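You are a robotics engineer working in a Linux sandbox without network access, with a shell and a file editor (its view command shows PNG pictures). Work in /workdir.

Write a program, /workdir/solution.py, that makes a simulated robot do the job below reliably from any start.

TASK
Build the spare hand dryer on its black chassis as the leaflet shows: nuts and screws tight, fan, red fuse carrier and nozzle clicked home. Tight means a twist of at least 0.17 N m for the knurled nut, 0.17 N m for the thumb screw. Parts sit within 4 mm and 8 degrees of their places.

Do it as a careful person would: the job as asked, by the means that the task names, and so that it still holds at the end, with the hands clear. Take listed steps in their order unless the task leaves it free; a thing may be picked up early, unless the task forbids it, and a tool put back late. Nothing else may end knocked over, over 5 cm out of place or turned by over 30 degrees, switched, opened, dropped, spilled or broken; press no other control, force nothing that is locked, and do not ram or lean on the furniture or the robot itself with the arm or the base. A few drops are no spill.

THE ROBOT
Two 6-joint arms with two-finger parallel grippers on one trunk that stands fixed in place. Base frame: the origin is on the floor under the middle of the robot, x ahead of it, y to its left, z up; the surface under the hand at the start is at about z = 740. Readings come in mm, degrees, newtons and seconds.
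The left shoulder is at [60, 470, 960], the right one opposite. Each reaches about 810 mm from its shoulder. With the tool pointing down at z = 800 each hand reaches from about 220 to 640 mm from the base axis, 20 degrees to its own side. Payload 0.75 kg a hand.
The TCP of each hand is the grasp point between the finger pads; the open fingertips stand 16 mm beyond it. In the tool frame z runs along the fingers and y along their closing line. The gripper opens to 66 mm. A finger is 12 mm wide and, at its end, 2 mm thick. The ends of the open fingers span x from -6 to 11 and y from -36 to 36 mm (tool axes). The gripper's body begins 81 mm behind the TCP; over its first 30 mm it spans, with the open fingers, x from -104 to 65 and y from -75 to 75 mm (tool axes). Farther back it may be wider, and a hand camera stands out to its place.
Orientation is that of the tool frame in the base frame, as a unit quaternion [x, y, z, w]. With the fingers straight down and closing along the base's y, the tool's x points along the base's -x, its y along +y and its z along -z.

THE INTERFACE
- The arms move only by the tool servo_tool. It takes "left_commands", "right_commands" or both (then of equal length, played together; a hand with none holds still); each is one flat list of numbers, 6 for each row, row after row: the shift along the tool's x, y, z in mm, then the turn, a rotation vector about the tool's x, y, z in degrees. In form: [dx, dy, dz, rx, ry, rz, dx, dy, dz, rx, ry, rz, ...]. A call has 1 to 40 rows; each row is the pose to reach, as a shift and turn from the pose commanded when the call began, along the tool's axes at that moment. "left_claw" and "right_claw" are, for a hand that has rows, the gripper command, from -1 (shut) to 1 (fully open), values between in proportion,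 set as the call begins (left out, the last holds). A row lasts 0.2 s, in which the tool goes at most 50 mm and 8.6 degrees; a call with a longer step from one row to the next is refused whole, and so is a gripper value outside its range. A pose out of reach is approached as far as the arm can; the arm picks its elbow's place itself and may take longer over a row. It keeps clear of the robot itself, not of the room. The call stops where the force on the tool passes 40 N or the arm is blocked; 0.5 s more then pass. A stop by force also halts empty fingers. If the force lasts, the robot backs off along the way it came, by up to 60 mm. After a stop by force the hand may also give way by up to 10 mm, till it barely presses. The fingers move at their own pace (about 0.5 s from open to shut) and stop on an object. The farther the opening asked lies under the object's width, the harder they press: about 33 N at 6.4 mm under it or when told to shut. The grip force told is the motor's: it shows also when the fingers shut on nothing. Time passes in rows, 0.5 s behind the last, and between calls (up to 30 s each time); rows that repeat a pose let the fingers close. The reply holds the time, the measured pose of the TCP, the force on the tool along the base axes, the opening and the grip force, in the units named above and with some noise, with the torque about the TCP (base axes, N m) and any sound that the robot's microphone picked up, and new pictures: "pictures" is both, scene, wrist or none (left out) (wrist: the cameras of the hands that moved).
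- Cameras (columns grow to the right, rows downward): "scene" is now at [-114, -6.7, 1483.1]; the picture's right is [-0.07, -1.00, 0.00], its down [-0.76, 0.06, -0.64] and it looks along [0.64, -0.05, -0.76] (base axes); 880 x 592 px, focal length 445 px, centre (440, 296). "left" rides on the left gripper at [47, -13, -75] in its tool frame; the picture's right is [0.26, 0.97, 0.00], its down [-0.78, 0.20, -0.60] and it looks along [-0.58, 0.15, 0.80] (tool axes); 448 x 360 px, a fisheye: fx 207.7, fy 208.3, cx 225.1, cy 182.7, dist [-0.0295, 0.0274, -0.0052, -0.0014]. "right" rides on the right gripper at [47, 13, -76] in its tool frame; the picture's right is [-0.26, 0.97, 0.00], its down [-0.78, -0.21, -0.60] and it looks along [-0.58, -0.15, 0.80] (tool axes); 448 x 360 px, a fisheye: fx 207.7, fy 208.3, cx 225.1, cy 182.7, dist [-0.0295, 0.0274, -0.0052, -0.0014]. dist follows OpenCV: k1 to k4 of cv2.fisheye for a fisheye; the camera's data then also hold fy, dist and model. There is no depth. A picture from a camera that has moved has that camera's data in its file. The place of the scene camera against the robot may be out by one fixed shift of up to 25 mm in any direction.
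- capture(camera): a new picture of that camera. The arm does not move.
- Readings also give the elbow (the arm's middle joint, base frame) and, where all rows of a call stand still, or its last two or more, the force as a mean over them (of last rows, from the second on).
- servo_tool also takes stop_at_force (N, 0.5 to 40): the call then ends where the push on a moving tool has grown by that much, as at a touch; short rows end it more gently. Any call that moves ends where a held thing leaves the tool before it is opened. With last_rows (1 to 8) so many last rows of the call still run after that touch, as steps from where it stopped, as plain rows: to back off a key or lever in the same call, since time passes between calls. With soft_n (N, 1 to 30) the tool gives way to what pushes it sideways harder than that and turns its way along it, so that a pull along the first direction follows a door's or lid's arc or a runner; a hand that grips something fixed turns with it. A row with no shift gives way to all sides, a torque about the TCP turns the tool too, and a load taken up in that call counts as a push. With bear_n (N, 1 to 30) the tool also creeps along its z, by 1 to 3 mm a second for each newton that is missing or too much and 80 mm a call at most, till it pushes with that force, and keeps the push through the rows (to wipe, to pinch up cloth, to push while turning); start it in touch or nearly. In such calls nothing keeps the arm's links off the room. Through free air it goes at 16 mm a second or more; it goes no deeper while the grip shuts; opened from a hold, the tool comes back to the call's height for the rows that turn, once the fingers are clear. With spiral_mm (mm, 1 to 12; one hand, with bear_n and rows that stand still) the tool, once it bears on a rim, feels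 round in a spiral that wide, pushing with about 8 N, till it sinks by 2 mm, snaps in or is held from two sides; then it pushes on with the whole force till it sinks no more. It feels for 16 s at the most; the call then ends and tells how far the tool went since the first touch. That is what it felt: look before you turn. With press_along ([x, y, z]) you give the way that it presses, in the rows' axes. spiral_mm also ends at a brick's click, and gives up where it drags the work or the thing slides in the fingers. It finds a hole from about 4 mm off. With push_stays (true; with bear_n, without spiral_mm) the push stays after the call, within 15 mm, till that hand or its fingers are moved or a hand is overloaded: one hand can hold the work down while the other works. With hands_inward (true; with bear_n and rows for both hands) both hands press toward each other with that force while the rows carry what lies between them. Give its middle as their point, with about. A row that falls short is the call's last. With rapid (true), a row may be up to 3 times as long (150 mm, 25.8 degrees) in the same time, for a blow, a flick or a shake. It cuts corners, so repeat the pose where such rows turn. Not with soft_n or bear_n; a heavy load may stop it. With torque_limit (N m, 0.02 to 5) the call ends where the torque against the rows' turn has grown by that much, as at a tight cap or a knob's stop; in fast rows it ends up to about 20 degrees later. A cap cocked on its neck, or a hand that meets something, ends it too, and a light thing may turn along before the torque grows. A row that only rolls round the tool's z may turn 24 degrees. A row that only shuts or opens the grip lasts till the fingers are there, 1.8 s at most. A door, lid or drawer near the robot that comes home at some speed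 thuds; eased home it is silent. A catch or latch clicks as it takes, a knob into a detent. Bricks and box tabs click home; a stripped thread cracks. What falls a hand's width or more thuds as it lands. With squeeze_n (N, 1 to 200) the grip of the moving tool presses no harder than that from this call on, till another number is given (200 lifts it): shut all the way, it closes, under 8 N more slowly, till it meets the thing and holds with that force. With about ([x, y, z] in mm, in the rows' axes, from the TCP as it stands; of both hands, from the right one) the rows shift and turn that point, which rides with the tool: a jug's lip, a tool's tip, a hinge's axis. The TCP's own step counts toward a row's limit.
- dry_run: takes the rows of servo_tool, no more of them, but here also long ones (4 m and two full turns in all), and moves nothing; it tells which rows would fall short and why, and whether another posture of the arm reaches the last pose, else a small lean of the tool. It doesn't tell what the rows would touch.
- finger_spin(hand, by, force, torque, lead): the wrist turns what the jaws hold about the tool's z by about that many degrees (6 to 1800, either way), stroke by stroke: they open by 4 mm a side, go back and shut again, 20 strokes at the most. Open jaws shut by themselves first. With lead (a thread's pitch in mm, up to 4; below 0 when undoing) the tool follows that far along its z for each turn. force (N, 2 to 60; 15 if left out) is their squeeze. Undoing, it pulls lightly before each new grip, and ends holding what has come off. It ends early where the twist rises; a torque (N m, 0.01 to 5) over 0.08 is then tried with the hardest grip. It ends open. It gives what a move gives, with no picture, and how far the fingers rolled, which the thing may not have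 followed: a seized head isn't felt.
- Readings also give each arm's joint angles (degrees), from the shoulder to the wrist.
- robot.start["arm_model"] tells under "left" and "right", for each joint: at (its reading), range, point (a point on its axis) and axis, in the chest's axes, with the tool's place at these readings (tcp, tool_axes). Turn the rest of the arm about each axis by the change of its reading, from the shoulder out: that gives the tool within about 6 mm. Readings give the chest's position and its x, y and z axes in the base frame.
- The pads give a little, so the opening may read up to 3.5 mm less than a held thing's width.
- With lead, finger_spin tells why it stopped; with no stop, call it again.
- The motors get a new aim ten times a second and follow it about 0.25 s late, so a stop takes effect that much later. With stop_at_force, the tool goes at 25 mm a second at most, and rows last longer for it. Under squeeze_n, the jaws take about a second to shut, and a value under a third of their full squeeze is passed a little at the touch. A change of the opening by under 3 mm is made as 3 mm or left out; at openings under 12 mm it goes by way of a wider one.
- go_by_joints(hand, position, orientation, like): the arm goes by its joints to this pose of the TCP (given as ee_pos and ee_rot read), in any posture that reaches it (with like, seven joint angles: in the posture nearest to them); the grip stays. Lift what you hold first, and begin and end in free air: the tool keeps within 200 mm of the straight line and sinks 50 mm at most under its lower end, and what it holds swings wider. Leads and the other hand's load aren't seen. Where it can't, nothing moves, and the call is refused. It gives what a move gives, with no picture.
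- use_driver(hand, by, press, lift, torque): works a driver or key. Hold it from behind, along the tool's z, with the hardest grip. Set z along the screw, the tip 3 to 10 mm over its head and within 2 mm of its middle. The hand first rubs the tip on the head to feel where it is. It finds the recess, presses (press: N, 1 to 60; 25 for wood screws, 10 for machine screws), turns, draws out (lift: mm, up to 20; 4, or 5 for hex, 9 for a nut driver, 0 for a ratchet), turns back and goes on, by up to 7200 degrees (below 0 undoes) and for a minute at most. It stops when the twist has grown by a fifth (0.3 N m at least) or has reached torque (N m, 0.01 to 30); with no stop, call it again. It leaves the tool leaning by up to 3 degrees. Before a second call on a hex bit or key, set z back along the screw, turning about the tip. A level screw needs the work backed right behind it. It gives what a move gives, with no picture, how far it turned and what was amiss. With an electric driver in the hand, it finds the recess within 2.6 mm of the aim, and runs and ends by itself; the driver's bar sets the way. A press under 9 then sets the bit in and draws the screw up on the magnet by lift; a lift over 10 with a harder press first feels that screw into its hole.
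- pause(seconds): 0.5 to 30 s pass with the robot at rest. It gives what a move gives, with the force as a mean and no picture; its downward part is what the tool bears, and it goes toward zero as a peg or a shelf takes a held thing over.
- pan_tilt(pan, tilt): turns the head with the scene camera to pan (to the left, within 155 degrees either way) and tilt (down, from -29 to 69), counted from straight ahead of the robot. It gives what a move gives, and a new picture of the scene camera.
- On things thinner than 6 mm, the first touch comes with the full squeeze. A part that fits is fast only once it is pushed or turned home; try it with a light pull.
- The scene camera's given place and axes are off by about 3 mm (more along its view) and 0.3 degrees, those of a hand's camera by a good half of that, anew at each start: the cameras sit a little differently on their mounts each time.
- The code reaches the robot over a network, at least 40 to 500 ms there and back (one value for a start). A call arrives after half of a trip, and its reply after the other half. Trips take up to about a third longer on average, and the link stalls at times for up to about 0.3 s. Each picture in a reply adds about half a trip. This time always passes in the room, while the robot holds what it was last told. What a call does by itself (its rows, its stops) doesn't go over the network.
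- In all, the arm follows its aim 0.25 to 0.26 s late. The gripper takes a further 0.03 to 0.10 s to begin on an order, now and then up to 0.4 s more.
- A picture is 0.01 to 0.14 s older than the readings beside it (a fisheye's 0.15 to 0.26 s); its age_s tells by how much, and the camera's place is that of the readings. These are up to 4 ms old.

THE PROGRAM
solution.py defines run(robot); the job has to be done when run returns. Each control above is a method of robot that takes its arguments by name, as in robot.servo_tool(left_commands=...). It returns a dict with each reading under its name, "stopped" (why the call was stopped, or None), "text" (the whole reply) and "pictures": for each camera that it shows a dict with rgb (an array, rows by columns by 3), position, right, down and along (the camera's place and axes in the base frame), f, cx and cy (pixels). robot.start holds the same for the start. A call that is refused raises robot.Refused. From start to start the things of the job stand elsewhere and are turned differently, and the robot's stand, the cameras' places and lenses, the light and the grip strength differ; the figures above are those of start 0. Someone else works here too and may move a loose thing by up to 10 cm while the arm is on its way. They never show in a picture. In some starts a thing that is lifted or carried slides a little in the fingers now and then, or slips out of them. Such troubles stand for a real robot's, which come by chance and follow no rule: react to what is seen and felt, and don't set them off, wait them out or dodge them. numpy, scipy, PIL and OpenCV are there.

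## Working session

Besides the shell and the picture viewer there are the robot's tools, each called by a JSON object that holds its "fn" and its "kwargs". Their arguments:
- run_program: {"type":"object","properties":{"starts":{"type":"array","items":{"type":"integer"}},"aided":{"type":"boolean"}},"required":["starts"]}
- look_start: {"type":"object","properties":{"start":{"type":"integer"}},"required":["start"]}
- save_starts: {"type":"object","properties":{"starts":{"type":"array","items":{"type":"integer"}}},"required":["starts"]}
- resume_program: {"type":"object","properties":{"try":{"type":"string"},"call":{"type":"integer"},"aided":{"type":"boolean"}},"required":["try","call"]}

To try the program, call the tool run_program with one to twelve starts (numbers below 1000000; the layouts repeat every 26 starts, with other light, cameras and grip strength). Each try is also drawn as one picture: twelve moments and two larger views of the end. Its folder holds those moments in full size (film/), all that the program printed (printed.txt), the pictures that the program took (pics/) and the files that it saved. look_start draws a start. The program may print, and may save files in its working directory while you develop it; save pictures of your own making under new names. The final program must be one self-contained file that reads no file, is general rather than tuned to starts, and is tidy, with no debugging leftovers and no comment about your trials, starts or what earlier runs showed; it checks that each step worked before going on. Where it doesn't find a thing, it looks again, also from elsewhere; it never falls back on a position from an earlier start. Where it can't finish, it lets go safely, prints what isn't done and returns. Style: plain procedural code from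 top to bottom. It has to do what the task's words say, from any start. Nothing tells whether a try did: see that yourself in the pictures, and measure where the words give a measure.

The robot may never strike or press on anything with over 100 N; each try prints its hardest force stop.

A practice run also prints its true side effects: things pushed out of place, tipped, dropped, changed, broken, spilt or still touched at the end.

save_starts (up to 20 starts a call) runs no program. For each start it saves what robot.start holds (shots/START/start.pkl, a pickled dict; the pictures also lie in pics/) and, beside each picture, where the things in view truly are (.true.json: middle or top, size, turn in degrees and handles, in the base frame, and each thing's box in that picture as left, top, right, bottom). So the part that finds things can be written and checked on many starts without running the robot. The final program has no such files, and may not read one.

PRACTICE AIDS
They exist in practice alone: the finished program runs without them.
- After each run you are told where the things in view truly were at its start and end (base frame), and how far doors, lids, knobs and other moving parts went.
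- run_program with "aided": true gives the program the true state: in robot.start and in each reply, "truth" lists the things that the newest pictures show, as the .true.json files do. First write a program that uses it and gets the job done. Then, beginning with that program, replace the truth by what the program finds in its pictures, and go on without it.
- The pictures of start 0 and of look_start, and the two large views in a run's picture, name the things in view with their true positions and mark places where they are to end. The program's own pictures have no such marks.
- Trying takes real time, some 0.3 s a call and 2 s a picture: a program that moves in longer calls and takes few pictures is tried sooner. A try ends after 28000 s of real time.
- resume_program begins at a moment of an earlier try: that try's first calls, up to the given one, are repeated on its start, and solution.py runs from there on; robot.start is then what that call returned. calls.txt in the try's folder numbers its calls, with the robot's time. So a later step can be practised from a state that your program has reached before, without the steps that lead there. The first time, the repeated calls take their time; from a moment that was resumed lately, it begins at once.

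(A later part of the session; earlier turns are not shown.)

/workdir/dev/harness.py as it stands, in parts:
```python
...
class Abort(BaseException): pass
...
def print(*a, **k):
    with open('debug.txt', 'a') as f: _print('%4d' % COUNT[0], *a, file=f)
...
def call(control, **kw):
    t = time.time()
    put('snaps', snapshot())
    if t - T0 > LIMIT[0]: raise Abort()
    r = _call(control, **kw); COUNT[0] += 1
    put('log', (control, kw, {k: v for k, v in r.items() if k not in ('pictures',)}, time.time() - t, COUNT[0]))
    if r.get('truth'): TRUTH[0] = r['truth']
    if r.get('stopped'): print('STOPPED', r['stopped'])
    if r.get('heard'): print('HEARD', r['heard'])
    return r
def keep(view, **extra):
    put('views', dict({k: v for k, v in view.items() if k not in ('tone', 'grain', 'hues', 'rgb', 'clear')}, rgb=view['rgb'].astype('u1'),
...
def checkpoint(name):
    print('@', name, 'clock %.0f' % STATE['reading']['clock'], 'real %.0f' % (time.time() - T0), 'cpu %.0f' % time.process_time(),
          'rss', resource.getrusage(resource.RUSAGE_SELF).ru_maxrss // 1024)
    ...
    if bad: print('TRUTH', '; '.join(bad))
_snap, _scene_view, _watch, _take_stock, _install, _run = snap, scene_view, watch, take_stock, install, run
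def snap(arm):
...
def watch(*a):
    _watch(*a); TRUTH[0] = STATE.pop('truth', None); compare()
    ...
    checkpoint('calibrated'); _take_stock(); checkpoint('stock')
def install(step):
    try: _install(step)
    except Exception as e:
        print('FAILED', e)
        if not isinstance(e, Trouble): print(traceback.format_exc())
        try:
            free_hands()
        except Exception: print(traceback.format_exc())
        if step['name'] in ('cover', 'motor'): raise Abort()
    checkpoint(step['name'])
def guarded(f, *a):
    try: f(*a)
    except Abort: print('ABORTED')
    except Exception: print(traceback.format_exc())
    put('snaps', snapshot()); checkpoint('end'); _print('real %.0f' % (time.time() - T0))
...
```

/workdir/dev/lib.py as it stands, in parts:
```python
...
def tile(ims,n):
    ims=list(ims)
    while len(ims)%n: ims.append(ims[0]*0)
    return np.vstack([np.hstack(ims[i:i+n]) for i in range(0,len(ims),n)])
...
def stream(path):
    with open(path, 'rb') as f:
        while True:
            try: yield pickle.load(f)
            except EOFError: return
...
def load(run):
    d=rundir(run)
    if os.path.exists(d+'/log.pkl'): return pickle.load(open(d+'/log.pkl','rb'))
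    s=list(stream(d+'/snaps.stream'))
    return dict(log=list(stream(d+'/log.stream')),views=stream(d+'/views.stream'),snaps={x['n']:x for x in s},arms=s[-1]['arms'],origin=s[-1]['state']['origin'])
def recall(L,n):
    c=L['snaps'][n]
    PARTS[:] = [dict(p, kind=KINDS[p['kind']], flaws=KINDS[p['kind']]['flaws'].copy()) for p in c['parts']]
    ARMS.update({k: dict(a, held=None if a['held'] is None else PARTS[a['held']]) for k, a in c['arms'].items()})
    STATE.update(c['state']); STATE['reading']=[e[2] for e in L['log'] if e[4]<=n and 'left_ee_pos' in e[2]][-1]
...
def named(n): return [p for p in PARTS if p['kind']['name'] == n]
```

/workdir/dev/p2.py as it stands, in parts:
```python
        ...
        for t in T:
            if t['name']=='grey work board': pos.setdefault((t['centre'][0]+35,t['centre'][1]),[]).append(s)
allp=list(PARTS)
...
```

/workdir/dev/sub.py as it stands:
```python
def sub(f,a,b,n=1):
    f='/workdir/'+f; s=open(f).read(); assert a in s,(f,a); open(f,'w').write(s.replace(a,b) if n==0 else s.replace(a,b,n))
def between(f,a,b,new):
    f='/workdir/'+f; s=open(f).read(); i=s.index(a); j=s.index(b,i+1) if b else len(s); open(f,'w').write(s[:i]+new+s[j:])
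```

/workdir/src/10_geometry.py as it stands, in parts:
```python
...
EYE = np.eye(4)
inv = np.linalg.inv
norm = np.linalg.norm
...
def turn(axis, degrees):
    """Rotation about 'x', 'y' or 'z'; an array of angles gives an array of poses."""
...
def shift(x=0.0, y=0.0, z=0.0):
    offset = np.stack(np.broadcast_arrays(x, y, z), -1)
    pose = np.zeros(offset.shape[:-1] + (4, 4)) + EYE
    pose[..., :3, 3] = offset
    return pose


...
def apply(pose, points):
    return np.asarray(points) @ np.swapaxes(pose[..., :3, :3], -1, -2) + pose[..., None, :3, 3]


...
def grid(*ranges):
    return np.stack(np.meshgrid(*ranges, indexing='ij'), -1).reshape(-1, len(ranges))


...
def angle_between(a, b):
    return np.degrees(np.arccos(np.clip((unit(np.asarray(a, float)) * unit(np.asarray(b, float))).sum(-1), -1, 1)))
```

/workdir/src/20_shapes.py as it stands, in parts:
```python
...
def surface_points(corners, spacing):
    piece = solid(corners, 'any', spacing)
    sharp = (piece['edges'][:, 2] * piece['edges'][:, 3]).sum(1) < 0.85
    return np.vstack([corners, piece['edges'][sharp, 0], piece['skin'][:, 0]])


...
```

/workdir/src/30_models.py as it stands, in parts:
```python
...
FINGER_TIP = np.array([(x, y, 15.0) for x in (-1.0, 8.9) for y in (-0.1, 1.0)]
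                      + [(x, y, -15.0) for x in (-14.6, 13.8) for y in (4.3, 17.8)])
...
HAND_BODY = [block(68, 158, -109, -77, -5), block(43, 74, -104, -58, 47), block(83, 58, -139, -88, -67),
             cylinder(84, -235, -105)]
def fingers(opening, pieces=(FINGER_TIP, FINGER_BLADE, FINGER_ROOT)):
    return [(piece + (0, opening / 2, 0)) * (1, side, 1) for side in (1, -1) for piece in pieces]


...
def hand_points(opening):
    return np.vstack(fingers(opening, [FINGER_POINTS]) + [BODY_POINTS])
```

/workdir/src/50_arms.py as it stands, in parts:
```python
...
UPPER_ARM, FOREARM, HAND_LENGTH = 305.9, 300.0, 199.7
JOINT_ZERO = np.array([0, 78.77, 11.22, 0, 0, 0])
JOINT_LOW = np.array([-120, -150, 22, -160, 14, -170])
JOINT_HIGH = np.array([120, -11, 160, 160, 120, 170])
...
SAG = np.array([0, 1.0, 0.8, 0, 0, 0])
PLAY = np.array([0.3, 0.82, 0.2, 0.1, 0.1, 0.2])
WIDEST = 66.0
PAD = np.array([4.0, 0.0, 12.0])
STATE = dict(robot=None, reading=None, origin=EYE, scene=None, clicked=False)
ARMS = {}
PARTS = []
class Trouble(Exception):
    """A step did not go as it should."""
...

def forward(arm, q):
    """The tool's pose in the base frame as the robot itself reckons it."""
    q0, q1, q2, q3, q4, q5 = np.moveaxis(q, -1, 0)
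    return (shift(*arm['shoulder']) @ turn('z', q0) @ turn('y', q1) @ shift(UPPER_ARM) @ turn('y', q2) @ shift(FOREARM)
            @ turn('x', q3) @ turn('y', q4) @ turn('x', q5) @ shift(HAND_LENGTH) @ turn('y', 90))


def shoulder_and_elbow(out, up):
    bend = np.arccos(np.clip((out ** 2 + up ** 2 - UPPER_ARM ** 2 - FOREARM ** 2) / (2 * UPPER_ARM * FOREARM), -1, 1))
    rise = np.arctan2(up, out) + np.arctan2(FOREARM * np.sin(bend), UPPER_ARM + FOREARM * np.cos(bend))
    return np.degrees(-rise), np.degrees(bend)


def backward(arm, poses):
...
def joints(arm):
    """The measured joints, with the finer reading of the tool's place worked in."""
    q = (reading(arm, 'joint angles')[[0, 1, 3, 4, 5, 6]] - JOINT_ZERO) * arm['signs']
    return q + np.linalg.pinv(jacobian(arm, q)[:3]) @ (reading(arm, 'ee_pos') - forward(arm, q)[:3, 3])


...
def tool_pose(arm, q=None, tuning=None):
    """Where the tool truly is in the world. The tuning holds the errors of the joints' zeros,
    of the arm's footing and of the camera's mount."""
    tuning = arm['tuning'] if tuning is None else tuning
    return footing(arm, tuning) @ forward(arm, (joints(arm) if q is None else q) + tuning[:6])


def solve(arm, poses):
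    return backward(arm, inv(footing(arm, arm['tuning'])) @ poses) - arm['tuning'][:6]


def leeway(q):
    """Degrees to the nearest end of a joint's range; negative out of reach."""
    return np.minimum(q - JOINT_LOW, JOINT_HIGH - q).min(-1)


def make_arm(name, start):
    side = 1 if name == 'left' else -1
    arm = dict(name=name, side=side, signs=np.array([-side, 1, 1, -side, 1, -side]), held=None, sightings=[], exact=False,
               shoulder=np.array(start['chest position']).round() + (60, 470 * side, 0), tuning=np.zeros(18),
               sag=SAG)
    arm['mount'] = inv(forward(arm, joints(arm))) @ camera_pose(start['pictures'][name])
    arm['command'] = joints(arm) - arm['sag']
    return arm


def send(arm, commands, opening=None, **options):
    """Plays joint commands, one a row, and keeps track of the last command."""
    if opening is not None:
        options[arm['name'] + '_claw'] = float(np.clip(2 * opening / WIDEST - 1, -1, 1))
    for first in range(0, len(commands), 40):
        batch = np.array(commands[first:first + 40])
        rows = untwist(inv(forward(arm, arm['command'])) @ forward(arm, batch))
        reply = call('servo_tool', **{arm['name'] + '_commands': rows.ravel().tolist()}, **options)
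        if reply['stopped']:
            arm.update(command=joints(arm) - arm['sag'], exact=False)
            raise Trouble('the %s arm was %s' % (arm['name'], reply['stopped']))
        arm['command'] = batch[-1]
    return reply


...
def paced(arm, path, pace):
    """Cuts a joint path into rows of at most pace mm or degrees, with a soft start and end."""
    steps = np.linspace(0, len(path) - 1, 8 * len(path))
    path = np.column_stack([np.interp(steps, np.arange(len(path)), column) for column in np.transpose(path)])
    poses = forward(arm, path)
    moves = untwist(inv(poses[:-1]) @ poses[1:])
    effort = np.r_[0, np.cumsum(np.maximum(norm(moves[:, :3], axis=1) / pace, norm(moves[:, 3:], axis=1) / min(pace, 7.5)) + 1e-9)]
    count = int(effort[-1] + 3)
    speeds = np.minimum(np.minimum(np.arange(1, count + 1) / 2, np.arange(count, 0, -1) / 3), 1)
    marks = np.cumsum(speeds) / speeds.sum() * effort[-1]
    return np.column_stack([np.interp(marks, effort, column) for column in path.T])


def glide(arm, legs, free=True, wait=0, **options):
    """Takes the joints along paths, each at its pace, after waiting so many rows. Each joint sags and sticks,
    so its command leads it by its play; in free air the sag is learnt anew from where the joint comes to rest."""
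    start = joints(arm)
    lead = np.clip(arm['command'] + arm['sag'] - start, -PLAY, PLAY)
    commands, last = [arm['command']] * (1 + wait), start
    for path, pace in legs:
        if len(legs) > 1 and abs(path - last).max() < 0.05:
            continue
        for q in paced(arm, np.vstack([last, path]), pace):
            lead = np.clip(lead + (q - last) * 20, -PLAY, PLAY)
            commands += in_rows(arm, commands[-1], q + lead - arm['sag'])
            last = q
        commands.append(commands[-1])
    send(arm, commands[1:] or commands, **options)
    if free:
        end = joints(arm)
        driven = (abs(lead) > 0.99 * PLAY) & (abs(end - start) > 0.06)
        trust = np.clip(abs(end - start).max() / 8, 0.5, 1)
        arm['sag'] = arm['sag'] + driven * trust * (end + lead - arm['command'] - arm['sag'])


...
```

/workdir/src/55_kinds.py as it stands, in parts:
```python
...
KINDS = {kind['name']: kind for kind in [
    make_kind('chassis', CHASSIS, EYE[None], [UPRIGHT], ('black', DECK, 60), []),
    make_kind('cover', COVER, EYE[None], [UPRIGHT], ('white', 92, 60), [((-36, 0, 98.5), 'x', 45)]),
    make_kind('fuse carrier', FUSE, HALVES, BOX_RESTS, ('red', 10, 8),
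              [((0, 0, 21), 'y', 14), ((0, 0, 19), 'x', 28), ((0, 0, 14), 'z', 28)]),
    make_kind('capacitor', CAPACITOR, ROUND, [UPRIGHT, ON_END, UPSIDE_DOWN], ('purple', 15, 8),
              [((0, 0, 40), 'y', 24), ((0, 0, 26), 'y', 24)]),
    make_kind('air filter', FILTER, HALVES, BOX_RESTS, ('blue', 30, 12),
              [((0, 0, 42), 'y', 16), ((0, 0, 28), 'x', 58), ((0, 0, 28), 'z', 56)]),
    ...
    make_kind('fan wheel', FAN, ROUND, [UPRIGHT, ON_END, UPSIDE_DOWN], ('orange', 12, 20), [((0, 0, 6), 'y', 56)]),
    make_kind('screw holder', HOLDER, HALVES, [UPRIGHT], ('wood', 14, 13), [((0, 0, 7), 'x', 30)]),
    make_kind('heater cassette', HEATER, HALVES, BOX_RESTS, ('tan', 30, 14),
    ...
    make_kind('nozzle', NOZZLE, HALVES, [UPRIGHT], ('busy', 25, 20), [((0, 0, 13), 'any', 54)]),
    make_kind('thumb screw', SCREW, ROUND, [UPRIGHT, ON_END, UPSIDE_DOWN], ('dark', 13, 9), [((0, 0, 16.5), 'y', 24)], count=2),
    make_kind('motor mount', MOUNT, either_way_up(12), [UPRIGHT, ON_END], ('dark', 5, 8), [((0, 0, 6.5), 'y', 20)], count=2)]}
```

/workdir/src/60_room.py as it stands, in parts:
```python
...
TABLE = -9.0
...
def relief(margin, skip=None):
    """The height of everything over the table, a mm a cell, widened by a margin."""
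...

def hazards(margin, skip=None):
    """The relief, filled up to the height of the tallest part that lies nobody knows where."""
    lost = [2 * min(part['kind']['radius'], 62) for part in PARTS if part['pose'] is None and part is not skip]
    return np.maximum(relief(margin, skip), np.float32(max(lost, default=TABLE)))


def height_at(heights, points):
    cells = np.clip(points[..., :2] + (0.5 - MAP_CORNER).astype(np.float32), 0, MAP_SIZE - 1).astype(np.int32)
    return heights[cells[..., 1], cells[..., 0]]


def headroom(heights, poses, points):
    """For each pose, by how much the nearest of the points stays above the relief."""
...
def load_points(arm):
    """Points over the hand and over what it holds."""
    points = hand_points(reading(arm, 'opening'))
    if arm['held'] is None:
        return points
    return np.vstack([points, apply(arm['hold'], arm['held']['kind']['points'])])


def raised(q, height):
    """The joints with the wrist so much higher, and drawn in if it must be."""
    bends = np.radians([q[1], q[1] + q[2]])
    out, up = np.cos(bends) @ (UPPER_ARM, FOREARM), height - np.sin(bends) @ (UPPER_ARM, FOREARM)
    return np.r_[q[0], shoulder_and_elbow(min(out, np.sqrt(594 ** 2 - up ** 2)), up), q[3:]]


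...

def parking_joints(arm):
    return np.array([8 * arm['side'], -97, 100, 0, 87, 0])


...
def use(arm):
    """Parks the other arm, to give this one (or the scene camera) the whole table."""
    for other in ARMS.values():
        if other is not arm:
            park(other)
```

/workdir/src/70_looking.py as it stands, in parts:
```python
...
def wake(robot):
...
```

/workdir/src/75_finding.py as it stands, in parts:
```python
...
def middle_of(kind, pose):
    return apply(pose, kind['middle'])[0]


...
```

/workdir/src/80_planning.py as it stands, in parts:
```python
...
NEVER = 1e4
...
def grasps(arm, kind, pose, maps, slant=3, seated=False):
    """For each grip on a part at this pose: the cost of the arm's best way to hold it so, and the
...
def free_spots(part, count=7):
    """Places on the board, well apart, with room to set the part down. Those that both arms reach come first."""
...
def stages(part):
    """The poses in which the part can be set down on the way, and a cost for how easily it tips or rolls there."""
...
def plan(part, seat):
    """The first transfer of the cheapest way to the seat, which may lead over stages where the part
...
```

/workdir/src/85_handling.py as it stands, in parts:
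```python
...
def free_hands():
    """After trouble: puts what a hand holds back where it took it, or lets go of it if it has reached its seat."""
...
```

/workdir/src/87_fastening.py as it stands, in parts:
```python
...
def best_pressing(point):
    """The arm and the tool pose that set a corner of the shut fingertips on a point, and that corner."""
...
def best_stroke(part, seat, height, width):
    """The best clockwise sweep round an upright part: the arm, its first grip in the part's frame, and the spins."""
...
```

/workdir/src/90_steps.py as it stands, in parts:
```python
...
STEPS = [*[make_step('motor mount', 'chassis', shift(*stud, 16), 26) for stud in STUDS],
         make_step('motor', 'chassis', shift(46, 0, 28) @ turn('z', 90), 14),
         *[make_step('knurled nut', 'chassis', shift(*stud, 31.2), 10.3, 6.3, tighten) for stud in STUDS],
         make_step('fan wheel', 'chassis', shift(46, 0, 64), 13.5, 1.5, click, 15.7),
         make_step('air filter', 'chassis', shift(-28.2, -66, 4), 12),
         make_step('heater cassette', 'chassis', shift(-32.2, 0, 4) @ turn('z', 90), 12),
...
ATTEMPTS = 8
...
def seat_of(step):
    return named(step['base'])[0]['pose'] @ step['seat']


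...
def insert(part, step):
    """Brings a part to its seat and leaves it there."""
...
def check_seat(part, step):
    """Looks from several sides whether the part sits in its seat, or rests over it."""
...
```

```bash
cd /workdir; cat > dev/p3.py <<'EOF'
exec(open('/workdir/dev/lib.py').read())
L=load('038_start45'); recall(L,158)
for a in ARMS.values(): print(a['tuning'][:12])
part=[p for p in named('motor mount') if not p['home']][0]; kind=part['kind']; seat=seat_of(STEPS[1])
maps=relief(3,part),relief(9,part); arm=ARMS['right']
for pitch in range(-60,61,5):
    tools=seat@turn('z',np.arange(0,360,5))@shift(z=6.5)@turn('y',180+pitch)@shift(*-PAD)
    q=solve(arm,tools); room=np.minimum(leeway(q),leeway(solve(arm,shift(z=35)@tools))+1)
    t=headroom(maps[0],tools,hand_points(34))
    print(pitch,[(5*i,int(room[i]),round(float(t[i]),1)) for i in range(72) if room[i]>-2])
EOF
python3 dev/p3.py
```

```text
[  0.62   0.16  -0.19  -0.67  -0.92  -3.54 -12.75   4.48  -4.55   0.     0.04   0.02]
[ 1.18  0.36 -0.46 -3.25  0.3  -1.67 -3.97  8.75 -5.46 -0.02 -0.    0.05]
-60 [(5, 0, -67.4), (10, 2, -75.8), (15, 4, -87.3), (20, 6, -87.3), (25, 1, -87.3), (50, 0, -87.3), (55, 5, -87.3), (60, 5, -87.3), (65, 3, -87.3), (70, 1, -87.3)]
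-55 [(5, 0, -55.8), (10, 3, -65.9), (15, 5, -79.1), (20, 5, -79.1), (25, 0, -79.1), (50, -1, -79.1), (55, 4, -79.1), (60, 5, -79.1), (65, 3, -79.1), (70, 1, -79.1)]
-50 [(5, 0, -44.3), (10, 2, -56.0), (15, 4, -70.8), (20, 5, -70.8), (25, 3, -70.8), (30, 0, -70.8), (45, -1, -70.8), (50, 2, -70.8), (55, 6, -70.8), (60, 4, -70.8), (65, 2, -70.8), (70, 0, -70.8)]
-45 [(10, 0, -46.2), (15, 2, -62.5), (20, 4, -62.5), (25, 5, -62.5), (30, 6, -62.5), (35, 5, -62.5), (40, 5, -62.5), (45, 6, -62.5), (50, 5, -62.5), (55, 4, -62.5), (60, 3, -62.5), (65, 1, -62.5), (70, -1, -62.5)]
-40 [(15, 0, -54.2), (20, 1, -54.2), (25, 3, -54.2), (30, 4, -54.2), (35, 4, -54.2), (40, 4, -54.2), (45, 4, -54.2), (50, 3, -54.2), (55, 2, -54.2), (60, 0, -54.2), (65, -1, -54.2)]
-35 [(25, -1, -46.0), (30, 0, -46.0), (35, 0, -46.0), (40, 0, -46.0), (45, 0, -46.0), (50, 0, -46.0)]
-30 []
-25 []
-20 []
-15 []
-10 []
-5 []
0 []
5 []
10 []
15 []
20 []
25 []
30 []
35 [(200, 0, -49.0), (205, 1, -49.0), (210, 1, -49.0), (225, 1, -49.0), (230, 1, -49.0), (235, 0, -49.0)]
40 [(190, 0, -47.2), (195, 1, -56.8), (200, 3, -62.1), (205, 4, -62.1), (210, 5, -62.1), (215, 0, -62.1), (225, 4, -62.1), (230, 4, -62.1), (235, 3, -62.1), (240, 1, -62.1), (245, 0, -62.1)]
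45 [(185, -1, -58.5), (190, 1, -58.5), (195, 3, -69.4), (200, 5, -75.2), (205, 6, -75.2), (210, 5, -75.2), (215, 2, -75.2), (225, 5, -75.2), (230, 6, -75.2), (235, 5, -75.2), (240, 4, -75.2), (245, 2, -75.2), (250, 0, -75.2)]
50 [(185, 0, -69.9), (190, 2, -69.9), (195, 4, -81.9), (200, 6, -88.3), (205, 2, -88.3), (210, -1, -88.3), (230, 1, -88.3), (235, 6, -88.3), (240, 5, -88.3), (245, 3, -88.3), (250, 0, -88.3)]
55 [(185, 0, -81.3), (190, 3, -81.3), (195, 5, -94.4), (200, 5, -101.2), (205, 0, -101.2), (230, -1, -101.2), (235, 4, -101.2), (240, 5, -101.2), (245, 3, -101.2), (250, 1, -101.2)]
60 [(185, 0, -108.2), (190, 2, -59.1), (195, 4, -113.8), (200, 6, -113.8), (205, 1, -113.8), (230, 0, -113.8), (235, 5, -113.8), (240, 5, -113.8), (245, 3, -113.8), (250, 0, -113.8)]
```

```bash
cd /workdir; cat > dev/lay.py <<'EOF'
exec(open('/workdir/dev/lib.py').read())
def layout(s):
    T=[]
    for f in sorted(glob.glob(f'/workdir/shots/{s}/pics/*.true.json'))+sorted(glob.glob(f'/workdir/shots/{s+26}/pics/*.true.json')):
        for t in json.load(open(f))['things']:
            if not any(u['name']==t['name'] and norm(np.subtract(u['centre'],t['centre']))<8 for u in T): T.append(t)
    b=[t for t in T if t['name']=='grey work board'][0]; o=np.array([b['centre'][0]+35,b['centre'][1],749.])
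    STATE['origin']=shift(*o)
    PARTS[:]=[dict(kind=KINDS['chassis'],pose=EYE,home=True)]
    for name,k in KINDS.items():
        if name in('chassis','screw holder'): continue
        ts=[t for t in T if t['name'].endswith(name)]
        if len(ts)<k['count']: print('  missing',name)
        for t in ts[:k['count']]:
            yaw=t['yaw']+{'cover':90,'motor':180,'air filter':90}.get(name,0); tilt=t['tilt']
            R=turn('z',yaw)@turn('y' if k['round'] else 'x',tilt if tilt>3 else 0)
            P=shift(*(np.array(t['centre'])-o))@R@shift(*-k['middle'])
            lo=apply(P,k['form']['corners'])[:,2].min()
            if name=='thumb screw' and abs(lo-4)<1.5: PARTS.append(dict(kind=KINDS['screw holder'],pose=shift(P[0,3],P[1,3]+28),home=False))
            PARTS.append(dict(kind=k,pose=P,home=False,flaws=k['flaws'].copy(),truth=t))
    for n,side in (('left',1),('right',-1)):
        ARMS[n]=dict(name=n,side=side,shoulder=np.array([60,470*side,960.]),tuning=np.zeros(18),held=None)
    return o
EOF
cat > dev/p4.py <<'EOF'
exec(open('/workdir/dev/lay.py').read())
for s in eval(sys.argv[1]):
    o=layout(s); out_=[]; t0=time.time()
    for st in STEPS:
        c=[p for p in named(st['name']) if not p['home']]
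        if not c: out_.append('-'); continue
        part=min(c,key=lambda p:plan(p,seat_of(st))[0]) if len(c)>1 else c[0]
        cost,arm,g,a,b,done=plan(part,seat_of(st))
        txt='%s:%d'%(st['name'].split()[-1][:4] if st['name'] in('motor mount','knurled nut','thumb screw') else st['name'][:4],cost)
        if cost>=NEVER: txt=txt.upper()+'!'
        part.update(pose=seat_of(st),home=True)
        if st['fasten'] is tighten:
            try:
                arm,g,sp=best_stroke(part,seat_of(st)[:3,3],apply(part['kind']['grips'][0],PAD)[0,2],part['kind']['widths'][0]); txt+='(%s%d/%d)'%(arm['name'][0],5*len(sp)-5,angle_between(g[:3,2],(0,0,-1)).round())
            except Trouble: txt+='(NONE!)'
        if st['fasten'] is click:
            try: best_pressing(apply(part['pose'], (0, 0, st['top']))[0])
            except Trouble: txt+='(NOPRESS!)'
        out_.append(txt)
    print(s,o[:2],' '.join(out_),'%.0fs'%(time.time()-t0),flush=True)
EOF
(OMP_NUM_THREADS=1 python3 dev/p4.py "range(0,26,2)" > /tmp/p4a.txt 2>&1 &) ; OMP_NUM_THREADS=1 timeout 570 python3 dev/p4.py "range(1,26,2)" > /tmp/p4b.txt 2>&1; cat /tmp/p4a.txt /tmp/p4b.txt
```

```text
0 [520. -70.] moun:56 moun:15 moto:133 nut:92(l45/40) nut:73(r105/25) fan :172 air :128 heat:52 fuse:260 capa:27 sens:185 cove:9 scre:155(r40/45) scre:0(r180/0) nozz:9 20s
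2 [520.  30.] moun:24 moun:117 moto:63 nut:27(l65/35) nut:186(r25/30) fan :41 air :101 heat:18 fuse:168 capa:112 sens:9 cove:38 scre:198(l90/40) scre:197(r160/15) nozz:27 18s
4 [520.  30.] moun:32 moun:82 moto:144 nut:27(l65/35) nut:34(r60/30) fan :26 air :101 heat:18 fuse:168 capa:166 sens:9 COVE:10000! scre:27(l90/40) scre:86(r160/15) nozz:27 18s
6 [ 470. -120.] moun:16 moun:0 moto:125 nut:28(l35/40) nut:110(r120/20) fan :179 air :128 heat:105 fuse:237 capa:0 sens:0 cove:0 scre:27(r100/40) scre:101(r180/0) nozz:0 20s
8 [ 520. -170.] moun:21 moun:60 moto:18 nut:77(r40/30) nut:281(r110/10) fan :172 air :137 heat:0 fuse:273 capa:172 sens:131 cove:0 scre:27(r90/40) scre:0(r180/0) nozz:0 16s
10 [470.  30.] moun:9 moun:50 moto:18 nut:27(l60/30) nut:49(r105/35) fan :28 air :170 heat:4 fuse:106 capa:0 sens:0 cove:18 scre:27(l120/35) scre:83(r180/0) nozz:18 13s
12 [520.  30.] moun:24 moun:152 moto:30 nut:27(l65/35) nut:138(r60/30) fan :41 air :146 heat:18 fuse:214 capa:9 sens:9 COVE:10000! scre:54(l90/40) scre:6(r160/15) nozz:27 12s
14 [ 520. -170.] moun:141 moun:275 moto:152 nut:27(r40/30) nut:106(r110/10) FAN :10006! air :0 heat:34 fuse:237 capa:21 sens:0 cove:0 scre:27(r90/40) scre:0(r180/0) nozz:0 14s
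16 [ 470. -120.] moun:109 moun:154 moto:117 nut:16(r35/25) nut:104(r120/20) fan :0 air :0 heat:278 fuse:214 capa:27 sens:56 cove:0 scre:27(r100/40) scre:0(r180/0) nozz:0 19s
18 [470. -20.] moun:21 MOUN:10006! moto:55 nut:27(l65/35) nut:44(r115/15) fan :28 air :128 heat:18 fuse:255 capa:8 sens:9 cove:9 scre:156(l100/40) scre:83(r180/0) nozz:9 18s
  missing motor mount
20 [ 520. -170.] moun:35 - moto:149 nut:27(r40/30) nut:113(r110/10) FAN :10006! air :137 heat:19 fuse:81 capa:35 sens:143 cove:0 scre:27(r90/40) scre:0(r180/0) nozz:0 14s
22 [ 470. -120.] moun:16 moun:144 moto:108 nut:16(l35/40) nut:104(r110/10) fan :152 air :41 heat:105 fuse:214 capa:0 sens:56 cove:0 scre:27(r100/40) scre:134(r180/0) nozz:0 20s
24 [520.  30.] moun:24 MOUN:10067! moto:41 nut:27(l65/35) nut:140(r25/30) fan :41 air :101 heat:18 fuse:214 capa:9 sens:9 cove:38 scre:27(l90/40) scre:6(r160/15) nozz:27 15s
1 [ 470. -120.] moun:21 moun:23 moto:123 nut:16(l35/40) nut:126(r120/20) fan :85 air :134 heat:0 fuse:214 capa:12 sens:56 cove:0 scre:136(r100/40) scre:243(r180/0) nozz:0 21s
3 [470.  30.] moun:9 moun:249 moto:25 nut:27(l60/30) nut:203(r85/20) fan :28 air :36 heat:4 FUSE:10000! capa:0 sens:0 cove:18 scre:18(l120/35) scre:0(r180/0) nozz:18 13s
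5 [520.  30.] moun:27 MOUN:10067! moto:139 nut:27(l65/35) nut:140(r25/30) fan :41 air :101 heat:18 fuse:146 capa:9 sens:9 cove:38 scre:118(l90/40) scre:6(r160/15) nozz:27 17s
7 [520. -20.] moun:43 moun:30 moto:88 nut:28(l40/35) nut:129(r75/20) fan :101 air :130 heat:34 fuse:174 capa:18 sens:41 cove:18 scre:211(l75/45) scre:0(r180/0) nozz:18 17s
9 [ 470. -120.] moun:46 moun:110 moto:108 nut:94(l35/40) nut:104(r120/20) fan :150 air :128 heat:105 fuse:143 capa:0 sens:391 cove:0 scre:27(r100/40) scre:0(r180/0) nozz:0 26s
11 [520. -20.] moun:45 moun:146 moto:116 nut:28(l40/35) nut:126(r75/20) fan :191 air :130 heat:34 fuse:280 capa:18 sens:18 cove:18 scre:76(l75/45) scre:0(r180/0) nozz:18 15s
13 [520. -70.] moun:81 moun:28 moto:142 nut:92(l45/40) nut:118(r105/25) fan :206 air :150 heat:131 fuse:261 capa:21 sens:42 cove:9 scre:155(r40/45) scre:0(r180/0) nozz:9 26s
15 [520. -70.] moun:203 moun:183 moto:145 nut:95(l30/35) nut:138(r100/20) FAN :10014! air :128 heat:103 fuse:214 capa:27 sens:63 cove:9 scre:155(r40/45) scre:0(r180/0) nozz:9 26s
17 [520. -70.] moun:107 moun:265 moto:139 nut:92(l45/40) nut:118(r95/15) fan :187 air :128 heat:103 fuse:102 capa:145 sens:42 cove:9 scre:156(r40/45) scre:0(r180/0) nozz:9 31s
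19 [570.  30.] moun:49 MOUN:10000! moto:211 nut:36(l50/40) NUT:10000!(NONE!) fan :242 air :229 heat:59 fuse:222 capa:18 SENS:10012! COVE:10000! scre:76(l55/45) scre:18(r130/30) nozz:76 16s
21 [520. -70.] moun:105 moun:120 moto:139 nut:92(l45/40) nut:266(r105/25) fan :131 air :128 heat:103 fuse:125 capa:27 sens:0 cove:9 scre:156(r40/45) scre:0(r180/0) nozz:9 27s
23 [520. -70.] moun:120 moun:127 moto:152 nut:95(l30/35) nut:144(r105/25) fan :132 air :113 heat:103 fuse:100 capa:27 sens:0 cove:9 scre:156(r40/45) scre:136(r180/0) nozz:9 28s
25 [470.  30.] moun:9 moun:249 moto:26 nut:27(l60/30) nut:49(r105/35) fan :28 air :36 heat:4 FUSE:10000! capa:0 sens:0 cove:18 scre:97(l120/35) scre:0(r180/0) nozz:18 12s
```

```bash
cd /workdir; cat > dev/p5.py <<'EOF'
exec(open('/workdir/dev/lay.py').read())
def topdown(name):
    im=np.clip(relief(0)+9,0,110)*2+30; im=np.dstack([im]*3).astype('u1')
    for p in PARTS:
        m=middle_of(p['kind'],p['pose']); 
    im=np.ascontiguousarray(im[350:1300,150:750].transpose(1,0,2)[::-1,::-1])
    for p in PARTS:
        m=middle_of(p['kind'],p['pose']); cv2.putText(im,p['kind']['name'][:7],(int(499-m[1])-15,int(299-m[0])),0,.4,(255,255,0))
    cv2.putText(im,name,(5,20),0,.7,(255,0,0),2)
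    return im[60:570]
ims=[]
for s,k in eval(sys.argv[1]):
    o=layout(s)
    for st in STEPS[:k]:
        c=[p for p in named(st['name']) if not p['home']]
        if c:
            part=min(c,key=lambda p:plan(p,seat_of(st))[0]) if len(c)>1 else c[0]; part.update(pose=seat_of(st),home=True)
    st=STEPS[k]; part=[p for p in named(st['name']) if not p['home']][0]; maps=relief(3,part),relief(9,part)
    print(s,o,st['name'],middle_of(part['kind'],part['pose']).round(),part['truth']['tilt'],part['truth']['yaw'])
    for arm in ARMS.values():
        a=grasps(arm,part['kind'],part['pose'],maps,slant=36)[0]; b=grasps(arm,part['kind'],seat_of(st),maps,seated=True)[0]
        print('   ',arm['name'],'start',a.min().round(),(a<NEVER).sum(),'end',b.min().round(),(b<NEVER).sum())
    print('    spots',free_spots(part)[:,:2].tolist(),len(stages(part)[0]))
    ims.append(topdown('%d %s'%(s,st['name'])))
out(cv2.resize(tile(ims,2),None,fx=.8,fy=.8,interpolation=cv2.INTER_AREA))
EOF
python3 dev/p5.py "[(4,11),(19,1),(14,5),(15,5),(5,1),(18,1),(3,8),(19,10)]"
```

```text
4 [520.  30. 749.] cover [  27. -309.   53.] 0 86.0
    left start 10000.0 0 end 12.0 9
    right start 0.0 15 end 29.0 7
    spots [[-160, -20], [-150, 30], [-140, -140], [-150, 90], [-70, -150], [-140, 170], [20, -150]] 0
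19 [570.  30. 749.] motor mount [-163.   38.    6.] 0 170.0
    left start 0.0 30 end 10000.0 0
    right start 17.0 18 end 10000.0 0
    spots [[-160, -30], [-160, 20], [-180, -70], [-160, 80], [-120, -110], [-190, -170], [-160, 160]] 81
14 [ 520. -170.  749.] fan wheel [ 80. 152.   9.] 0 90.0
    left start 10000.0 0 end 10000.0 0
    right start 10000.0 0 end 6.0 24
    spots [[-140, 220], [-170, 190], [-110, 190], [-110, 260], [-50, 130], [60, 170], [-30, 260]] 180
15 [520. -70. 749.] fan wheel [117. 141.   9.] 0 -60.0
    left start 10000.0 0 end 144.0 8
    right start 10000.0 0 end 14.0 20
    spots [[-150, 70], [-150, 120], [-150, 180], [-160, -70], [-20, 190], [60, 140], [-160, 250]] 182
5 [520.  30. 749.] motor mount [144. 130.   2.] 35 -26.0
    left start 10000.0 0 end 94.0 12
    right start 10000.0 0 end 67.0 8
    spots [[-180, -40], [-140, -60], [-180, 20], [-180, -100], [-100, -120], [-130, 70], [-190, -180]] 81
18 [470. -20. 749.] motor mount [ -44. -109.    6.] 0 97.0
    left start 10000.0 0 end 95.0 8
    right start 10000.0 0 end 6.0 32
    spots [[-160, 20], [-140, 60], [-130, -10], [-110, 120], [-130, -80], [-190, 140], [-30, 130]] 85
3 [470.  30. 749.] fuse carrier [139.  50.   6.] 73 -47.0
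    left start 10000.0 0 end 0.0 48
    right start 10000.0 0 end 10000.0 0
    spots [[-150, -30], [-150, -80], [-150, 20], [-150, -140], [-150, 90], [-70, -120], [-70, 140]] 504
19 [570.  30. 749.] sensor board [130. 176.  27.] 0 -73.0
    left start 10000.0 0 end 12.0 28
    right start 10000.0 0 end 116.0 10
    spots [[-150, -30], [-150, -80], [-150, 20], [-150, 90], [-100, 150], [-10, 150], [-140, 240]] 252
```

View /workdir/pics/m.png

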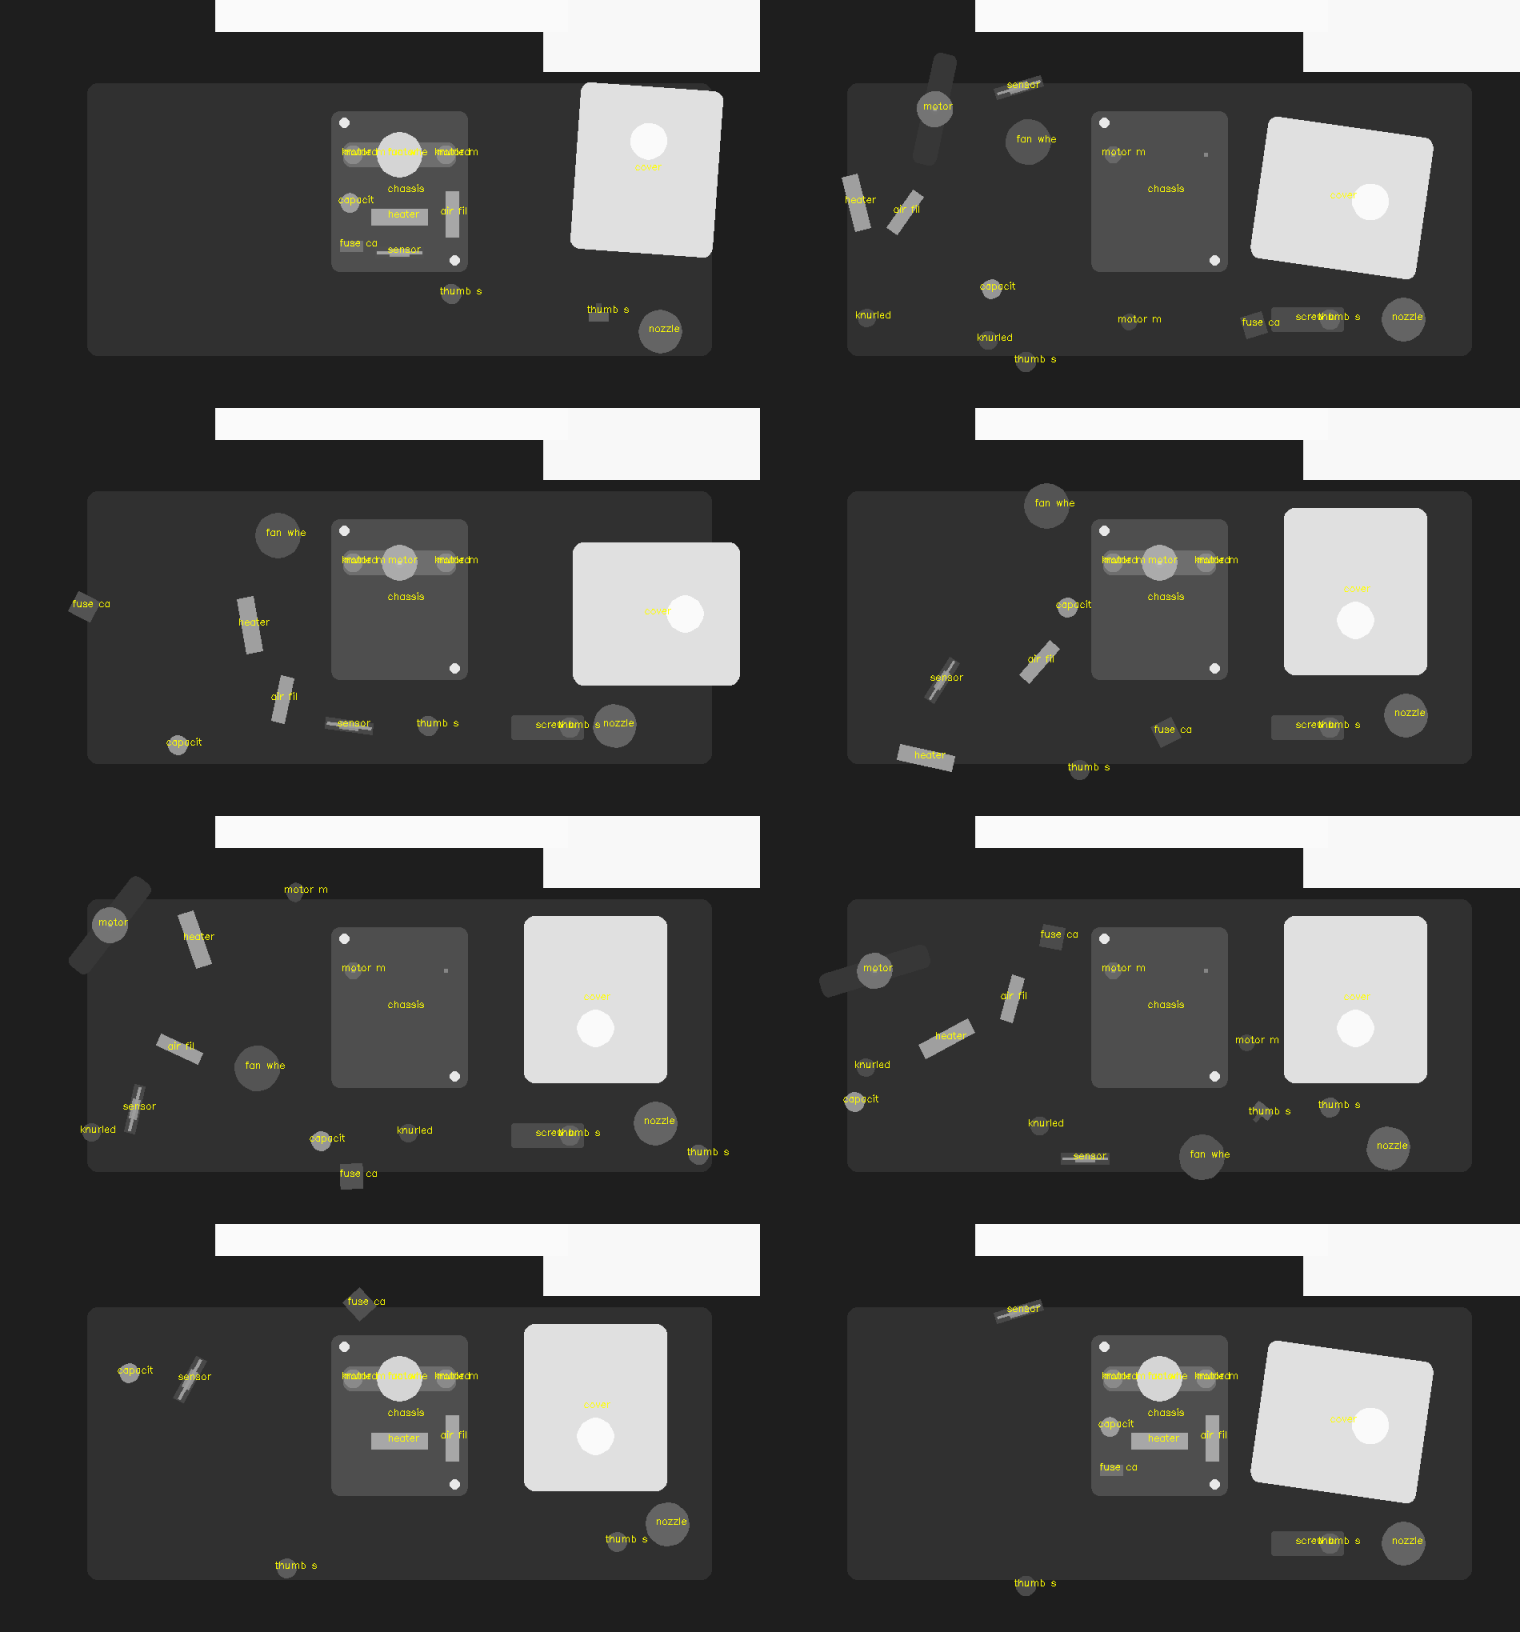

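```bash
cd /workdir; cat dev/sub.py; cat dev/build.sh; python3 - <<'EOF'
exec(open('/workdir/dev/lib.py').read())
S=[]
for s in (30,45,71,97):
    for x in stream(f'runs/038_start{s}/snaps.stream'):
        S+=[a['sag'] for a in x['arms'].values()]
print(np.percentile(S,[0,1,10,50,90,99,100],axis=0))
EOF
```

```text
def sub(f,a,b,n=1):
    f='/workdir/'+f; s=open(f).read(); assert a in s,(f,a); open(f,'w').write(s.replace(a,b) if n==0 else s.replace(a,b,n))
def between(f,a,b,new):
    f='/workdir/'+f; s=open(f).read(); i=s.index(a); j=s.index(b,i+1) if b else len(s); open(f,'w').write(s[:i]+new+s[j:])
#!/bin/bash
cd /workdir; cat src/*.py dev/harness.py "$@" > solution.py; python3 -c "import ast;ast.parse(open('solution.py').read())"
[[-0.54 -2.26 -0.82 -1.05 -1.04 -1.06]
 [-0.33 -0.26 -0.06 -0.51 -0.54 -0.5 ]
 [-0.21 -0.05  0.13 -0.25 -0.24 -0.2 ]
 [ 0.    0.3   0.39 -0.03  0.03  0.05]
 [ 0.27  1.5   1.03  0.21  0.29  0.51]
 [ 0.58  2.1   1.71  0.48  0.58  0.75]
 [ 0.6   2.45  2.95  0.84  0.79  0.91]]
```

```bash
cd /workdir; python3 - <<'EOF'
exec(open('/workdir/dev/sub.py').read())
f='src/50_arms.py'
sub(f,"JOINT_LOW = np.array([-120, -150, 22, -160, 14, -170])","JOINT_LOW = np.array([-120, -150, 16, -160, 9, -170])")
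sub(f,"""PLAY = np.array([0.3, 0.82, 0.2, 0.1, 0.1, 0.2])
""","""SAG_RANGE = np.array([0.6, 1.4, 1.1, 0.6, 0.6, 0.8])
PLAY = np.array([0.3, 0.82, 0.2, 0.1, 0.1, 0.2])
# The robot's own body, from a shoulder: the front and the top of its platform, and the radius of the arm's base.
PLATFORM_FRONT, PLATFORM_TOP, BASE_RADIUS = 115, -125, 105
HAND_OUTLINE = np.vstack([surface_points(corners, 60)[::2] for corners in HAND_BODY + fingers(66, [FINGER_TIP])])
""")
between(f,"def forward(arm, q):","def shoulder_and_elbow",'''def from_shoulder(q):
    q0, q1, q2, q3, q4, q5 = np.moveaxis(q, -1, 0)
    return (turn('z', q0) @ turn('y', q1) @ shift(UPPER_ARM) @ turn('y', q2) @ shift(FOREARM)
            @ turn('x', q3) @ turn('y', q4) @ turn('x', q5) @ shift(HAND_LENGTH) @ turn('y', 90))


def forward(arm, q):
    """The tool's pose in the base frame as the robot itself reckons it."""
    return shift(*arm['shoulder']) @ from_shoulder(q)


''')
between(f,"def leeway(q):","def make_arm",'''def body_room(q):
    """By how much the hand clears the robot's own body."""
    x, y, z = np.moveaxis(apply(from_shoulder(q), HAND_OUTLINE), -1, 0)
    return np.minimum(np.maximum(x - PLATFORM_FRONT, z - PLATFORM_TOP), np.hypot(x, y) - BASE_RADIUS).min(-1)


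def leeway(q):
    """About how many degrees the joints are from the end of a range or from the robot's body; negative out of reach."""
    return np.minimum(np.minimum(q - JOINT_LOW, JOINT_HIGH - q).min(-1), body_room(q) / 3 - 5)


''')
sub(f,"""        if reply['stopped']:
            arm.update(command=joints(arm) - arm['sag'], exact=False)
            raise Trouble('the %s arm was %s' % (arm['name'], reply['stopped']))
""","""        if reply['stopped'] or any('out of reach' in key for key in reply):
            arm.update(command=joints(arm) - arm['sag'], exact=False)
            raise Trouble('the %s arm was %s' % (arm['name'], reply['stopped'] or 'short of its goal'))
""")
sub(f,"""    effort = np.r_[0, np.cumsum(np.maximum(norm(moves[:, :3], axis=1) / pace, norm(moves[:, 3:], axis=1) / min(pace, 7.5)) + 1e-9)]
""","""    efforts = [norm(moves[:, :3], axis=1) / pace, norm(moves[:, 3:], axis=1) / min(pace, 7.5), abs(np.diff(path, axis=0)).max(1) / 12]
    effort = np.r_[0, np.cumsum(np.max(efforts, 0) + 1e-9)]
""")
sub(f,"""        arm['sag'] = arm['sag'] + driven * trust * (end + lead - arm['command'] - arm['sag'])
""","""        sag = arm['sag'] + driven * trust * (end + lead - arm['command'] - arm['sag'])
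        arm['sag'] = np.clip(sag, SAG - SAG_RANGE, SAG + SAG_RANGE)
""")
f='src/60_room.py'
between(f,"def hazards(","def height_at",'''def hazards(margin, skip=None, floor=TABLE):
    """The relief, filled up to a floor, or to the height of the tallest part that lies nobody knows where."""
    lost = [2 * min(part['kind']['radius'], 62) for part in PARTS if part['pose'] is None and part is not skip]
    return np.maximum(relief(margin, skip), np.float32(max(lost + [floor])))


''')
between(f,"def raised(q, height):","def parking_joints",'''def raised(arm, q, height):
    """The joints with the tool so much higher; where it cannot stay as it is, with the wrist higher and drawn in."""
    higher = backward(arm, shift(z=height) @ forward(arm, q))
    if leeway(higher) > min(leeway(q), 0) - 1 and abs(higher - q)[3:].max() < 60:
        return higher
    bends = np.radians([q[1], q[1] + q[2]])
    out, up = np.cos(bends) @ (UPPER_ARM, FOREARM), height - np.sin(bends) @ (UPPER_ARM, FOREARM)
    return np.r_[q[0], shoulder_and_elbow(min(out, np.sqrt(594 ** 2 - up ** 2)), up), q[3:]]


def column(arm, q, heights, points):
    """The joint path straight up from q till the points are clear of the relief."""
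    pose = tool_pose(arm, q)
    rise = max(0, 18 - headroom(heights, pose[None], points)[0])
    path = solve(arm, shift(z=np.linspace(0, rise, int(rise / 8) + 2)) @ pose)
    jumps = np.r_[abs(np.diff(path, axis=0)).max(1) > 25, True]
    path = np.clip(path[:jumps.argmax() + 1], JOINT_LOW - 4, JOINT_HIGH + 4)
    missing = rise + pose[2, 3] - tool_pose(arm, path[-1])[2, 3]
    return path if missing < 5 else np.vstack([path, raised(arm, path[-1], missing)])


def travel(arm, goal, **options):
    """Goes to the goal joints: straight up out of what is near, over the lowest arch that clears
    everything, the more the farther from its ends, and straight down."""
    heights, points = hazards(12, arm['held'], 25), load_points(arm)
    up, down = column(arm, joints(arm), heights, points), column(arm, goal, heights, points)[::-1]
    best = np.inf, None
    for rise, drop in sorted(grid(*[[0, 30, 70, 120, 190, 270]] * 2), key=sum):
        corners = [up[-1], raised(arm, up[-1], rise), raised(arm, down[0], drop), down[0]]
        path = np.vstack([np.linspace(a, b, int(abs(a - b).max() / 1.5) + 2) for a, b in zip(corners, corners[1:])])
        poses = tool_pose(arm, path)
        rooms = np.minimum(headroom(heights, poses, points), body_room(path))
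        covered = np.r_[0, np.cumsum(norm(np.diff(poses[:, :3, 3], axis=0), axis=1))]
        wanted = np.minimum(np.minimum(rooms[0] + covered / 6, rooms[-1] + (covered[-1] - covered) / 6), 36) - 4
        lack = np.square(np.maximum(wanted - rooms, 0)).sum()
        if lack < best[0] - 20:
            best = lack, path
        if lack < 20:
            break
    glide(arm, [(up, 15), (best[1], 40 if arm['held'] is None else 30)], **options)
    if abs(down[0] - down[-1]).max() > 0.2:
        glide(arm, [(down, 12)])


''')
f='src/90_steps.py'
between(f,"def install(step):",None,'''def persist(task, *arguments):
    """Does a task, and after any trouble tries again with the hands free and aside."""
    for attempt in range(ATTEMPTS):
        try:
            if attempt:
                free_hands()
                use(None)
            return task(*arguments)
        except Trouble as trouble:
            print('Trouble: %s.' % trouble)
    raise Trouble('it does not work')


def install(step):
    """Carries out a step from how things stand."""
    watch(step['part'])
    if step['part'] is None:
        step['part'] = min((part for part in named(step['name']) if not part['home']), key=lambda part: plan(part, seat_of(step))[0])
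    part = step['part']
    if not part['home']:
        insert(part, step)
    if not part['home']:
        check_seat(part, step)
    if step['fasten']:
        step['fasten'](part, step)


def run(robot):
    steps = [dict(step, part=None) for step in STEPS]
    try:
        wake(robot)
        persist(find_chassis)
        for arm in ARMS.values():
            persist(calibrate, arm)
        persist(take_stock)
        while steps:
            persist(install, steps[0])
            print('Done: %s.' % steps.pop(0)['name'])
    except Trouble:
        print('Giving up. Not done: %s.' % ', '.join(step['name'] for step in steps))
    for _ in range(3):
        try:
            free_hands()
            use(None)
            return
        except Trouble as trouble:
            print('Trouble: %s.' % trouble)
''')
f='dev/harness.py'
sub(f,"_snap, _scene_view, _watch, _take_stock, _install, _run = snap, scene_view, watch, take_stock, install, run","_snap, _scene_view, _watch, _take_stock, _persist, _run = snap, scene_view, watch, take_stock, persist, run")
between(f,"def install(step):","def guarded",'''def persist(task, *a):
    if task is not install: return _persist(task, *a)
    step = a[0]
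    try: _persist(task, step)
    except Exception as e:
        print('FAILED', step['name'], e)
        if not isinstance(e, Trouble): print(traceback.format_exc())
        try:
            free_hands()
        except Exception: print(traceback.format_exc())
        if step['name'] in ('cover', 'motor', 'motor mount'): raise Abort()
    checkpoint(step['name'])
''')
sub(f,"    if r.get('heard'): print('HEARD', r['heard'])","    if r.get('heard'): print('HEARD', r['heard'])\n    for k in r:\n        if 'out of reach' in k: print('SHORT', r[k])")
EOF
cat > dev/y4.py <<'EOF'
STEPS[:]=[]; LIMIT[0]=3000; ATTEMPTS=3
EOF
cat > /tmp/a.py <<'EOF'
exec(open('/workdir/dev/lib.py').read())
print(HAND_OUTLINE.shape)
good,bad,gq,bq=pickle.load(open('dev/body.pkl','rb'))
print(np.percentile(body_room(bq),[0,50,90,99,100]),np.percentile(body_room(gq),[0,1,5]))
L=load('038_start34'); recall(L,817); arm=ARMS['right']
def glide(arm,legs,**o):
    for p,_ in legs:
        W=tool_pose(arm,p); print(len(p),apply(W,PAD)[::max(1,len(p)//8),0].round().tolist(),headroom(relief(1,arm['held']),W,load_points(arm)).min())
t=time.time(); travel(arm,solve(arm,shift(z=23)@seat_of(STEPS[11])@inv(arm['hold']))); print(time.time()-t)
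EOF
python3 /tmp/a.py
```

```text
(149, 3)
[-99.9   -4.72   8.22  15.25  24.21] [-100.18  -10.5    25.06]
5 [[-27.0, -289.0, 114.0], [-27.0, -289.0, 121.0], [-27.0, -289.0, 129.0], [-27.0, -289.0, 137.0], [-27.0, -289.0, 144.0]] 12.133003
46 [[-27.0, -289.0, 144.0], [-22.0, -288.0, 186.0], [-23.0, -288.0, 230.0], [-27.0, -288.0, 264.0], [-14.0, -240.0, 257.0], [-7.0, -190.0, 248.0], [-6.0, -138.0, 238.0], [-12.0, -84.0, 228.0], [-25.0, -31.0, 216.0], [-36.0, 0.0, 209.0]] 22.740997
12 [[-36.0, 0.0, 209.0], [-36.0, 0.0, 201.0], [-36.0, 0.0, 194.0], [-36.0, 0.0, 186.0], [-36.0, 0.0, 179.0], [-36.0, 0.0, 171.0], [-36.0, 0.0, 163.0], [-36.0, 0.0, 156.0], [-36.0, 0.0, 148.0], [-36.0, 0.0, 140.0], [-36.0, 0.0, 133.0], [-36.0, 0.0, 125.0]] -56.600006
0.049796342849731445
```

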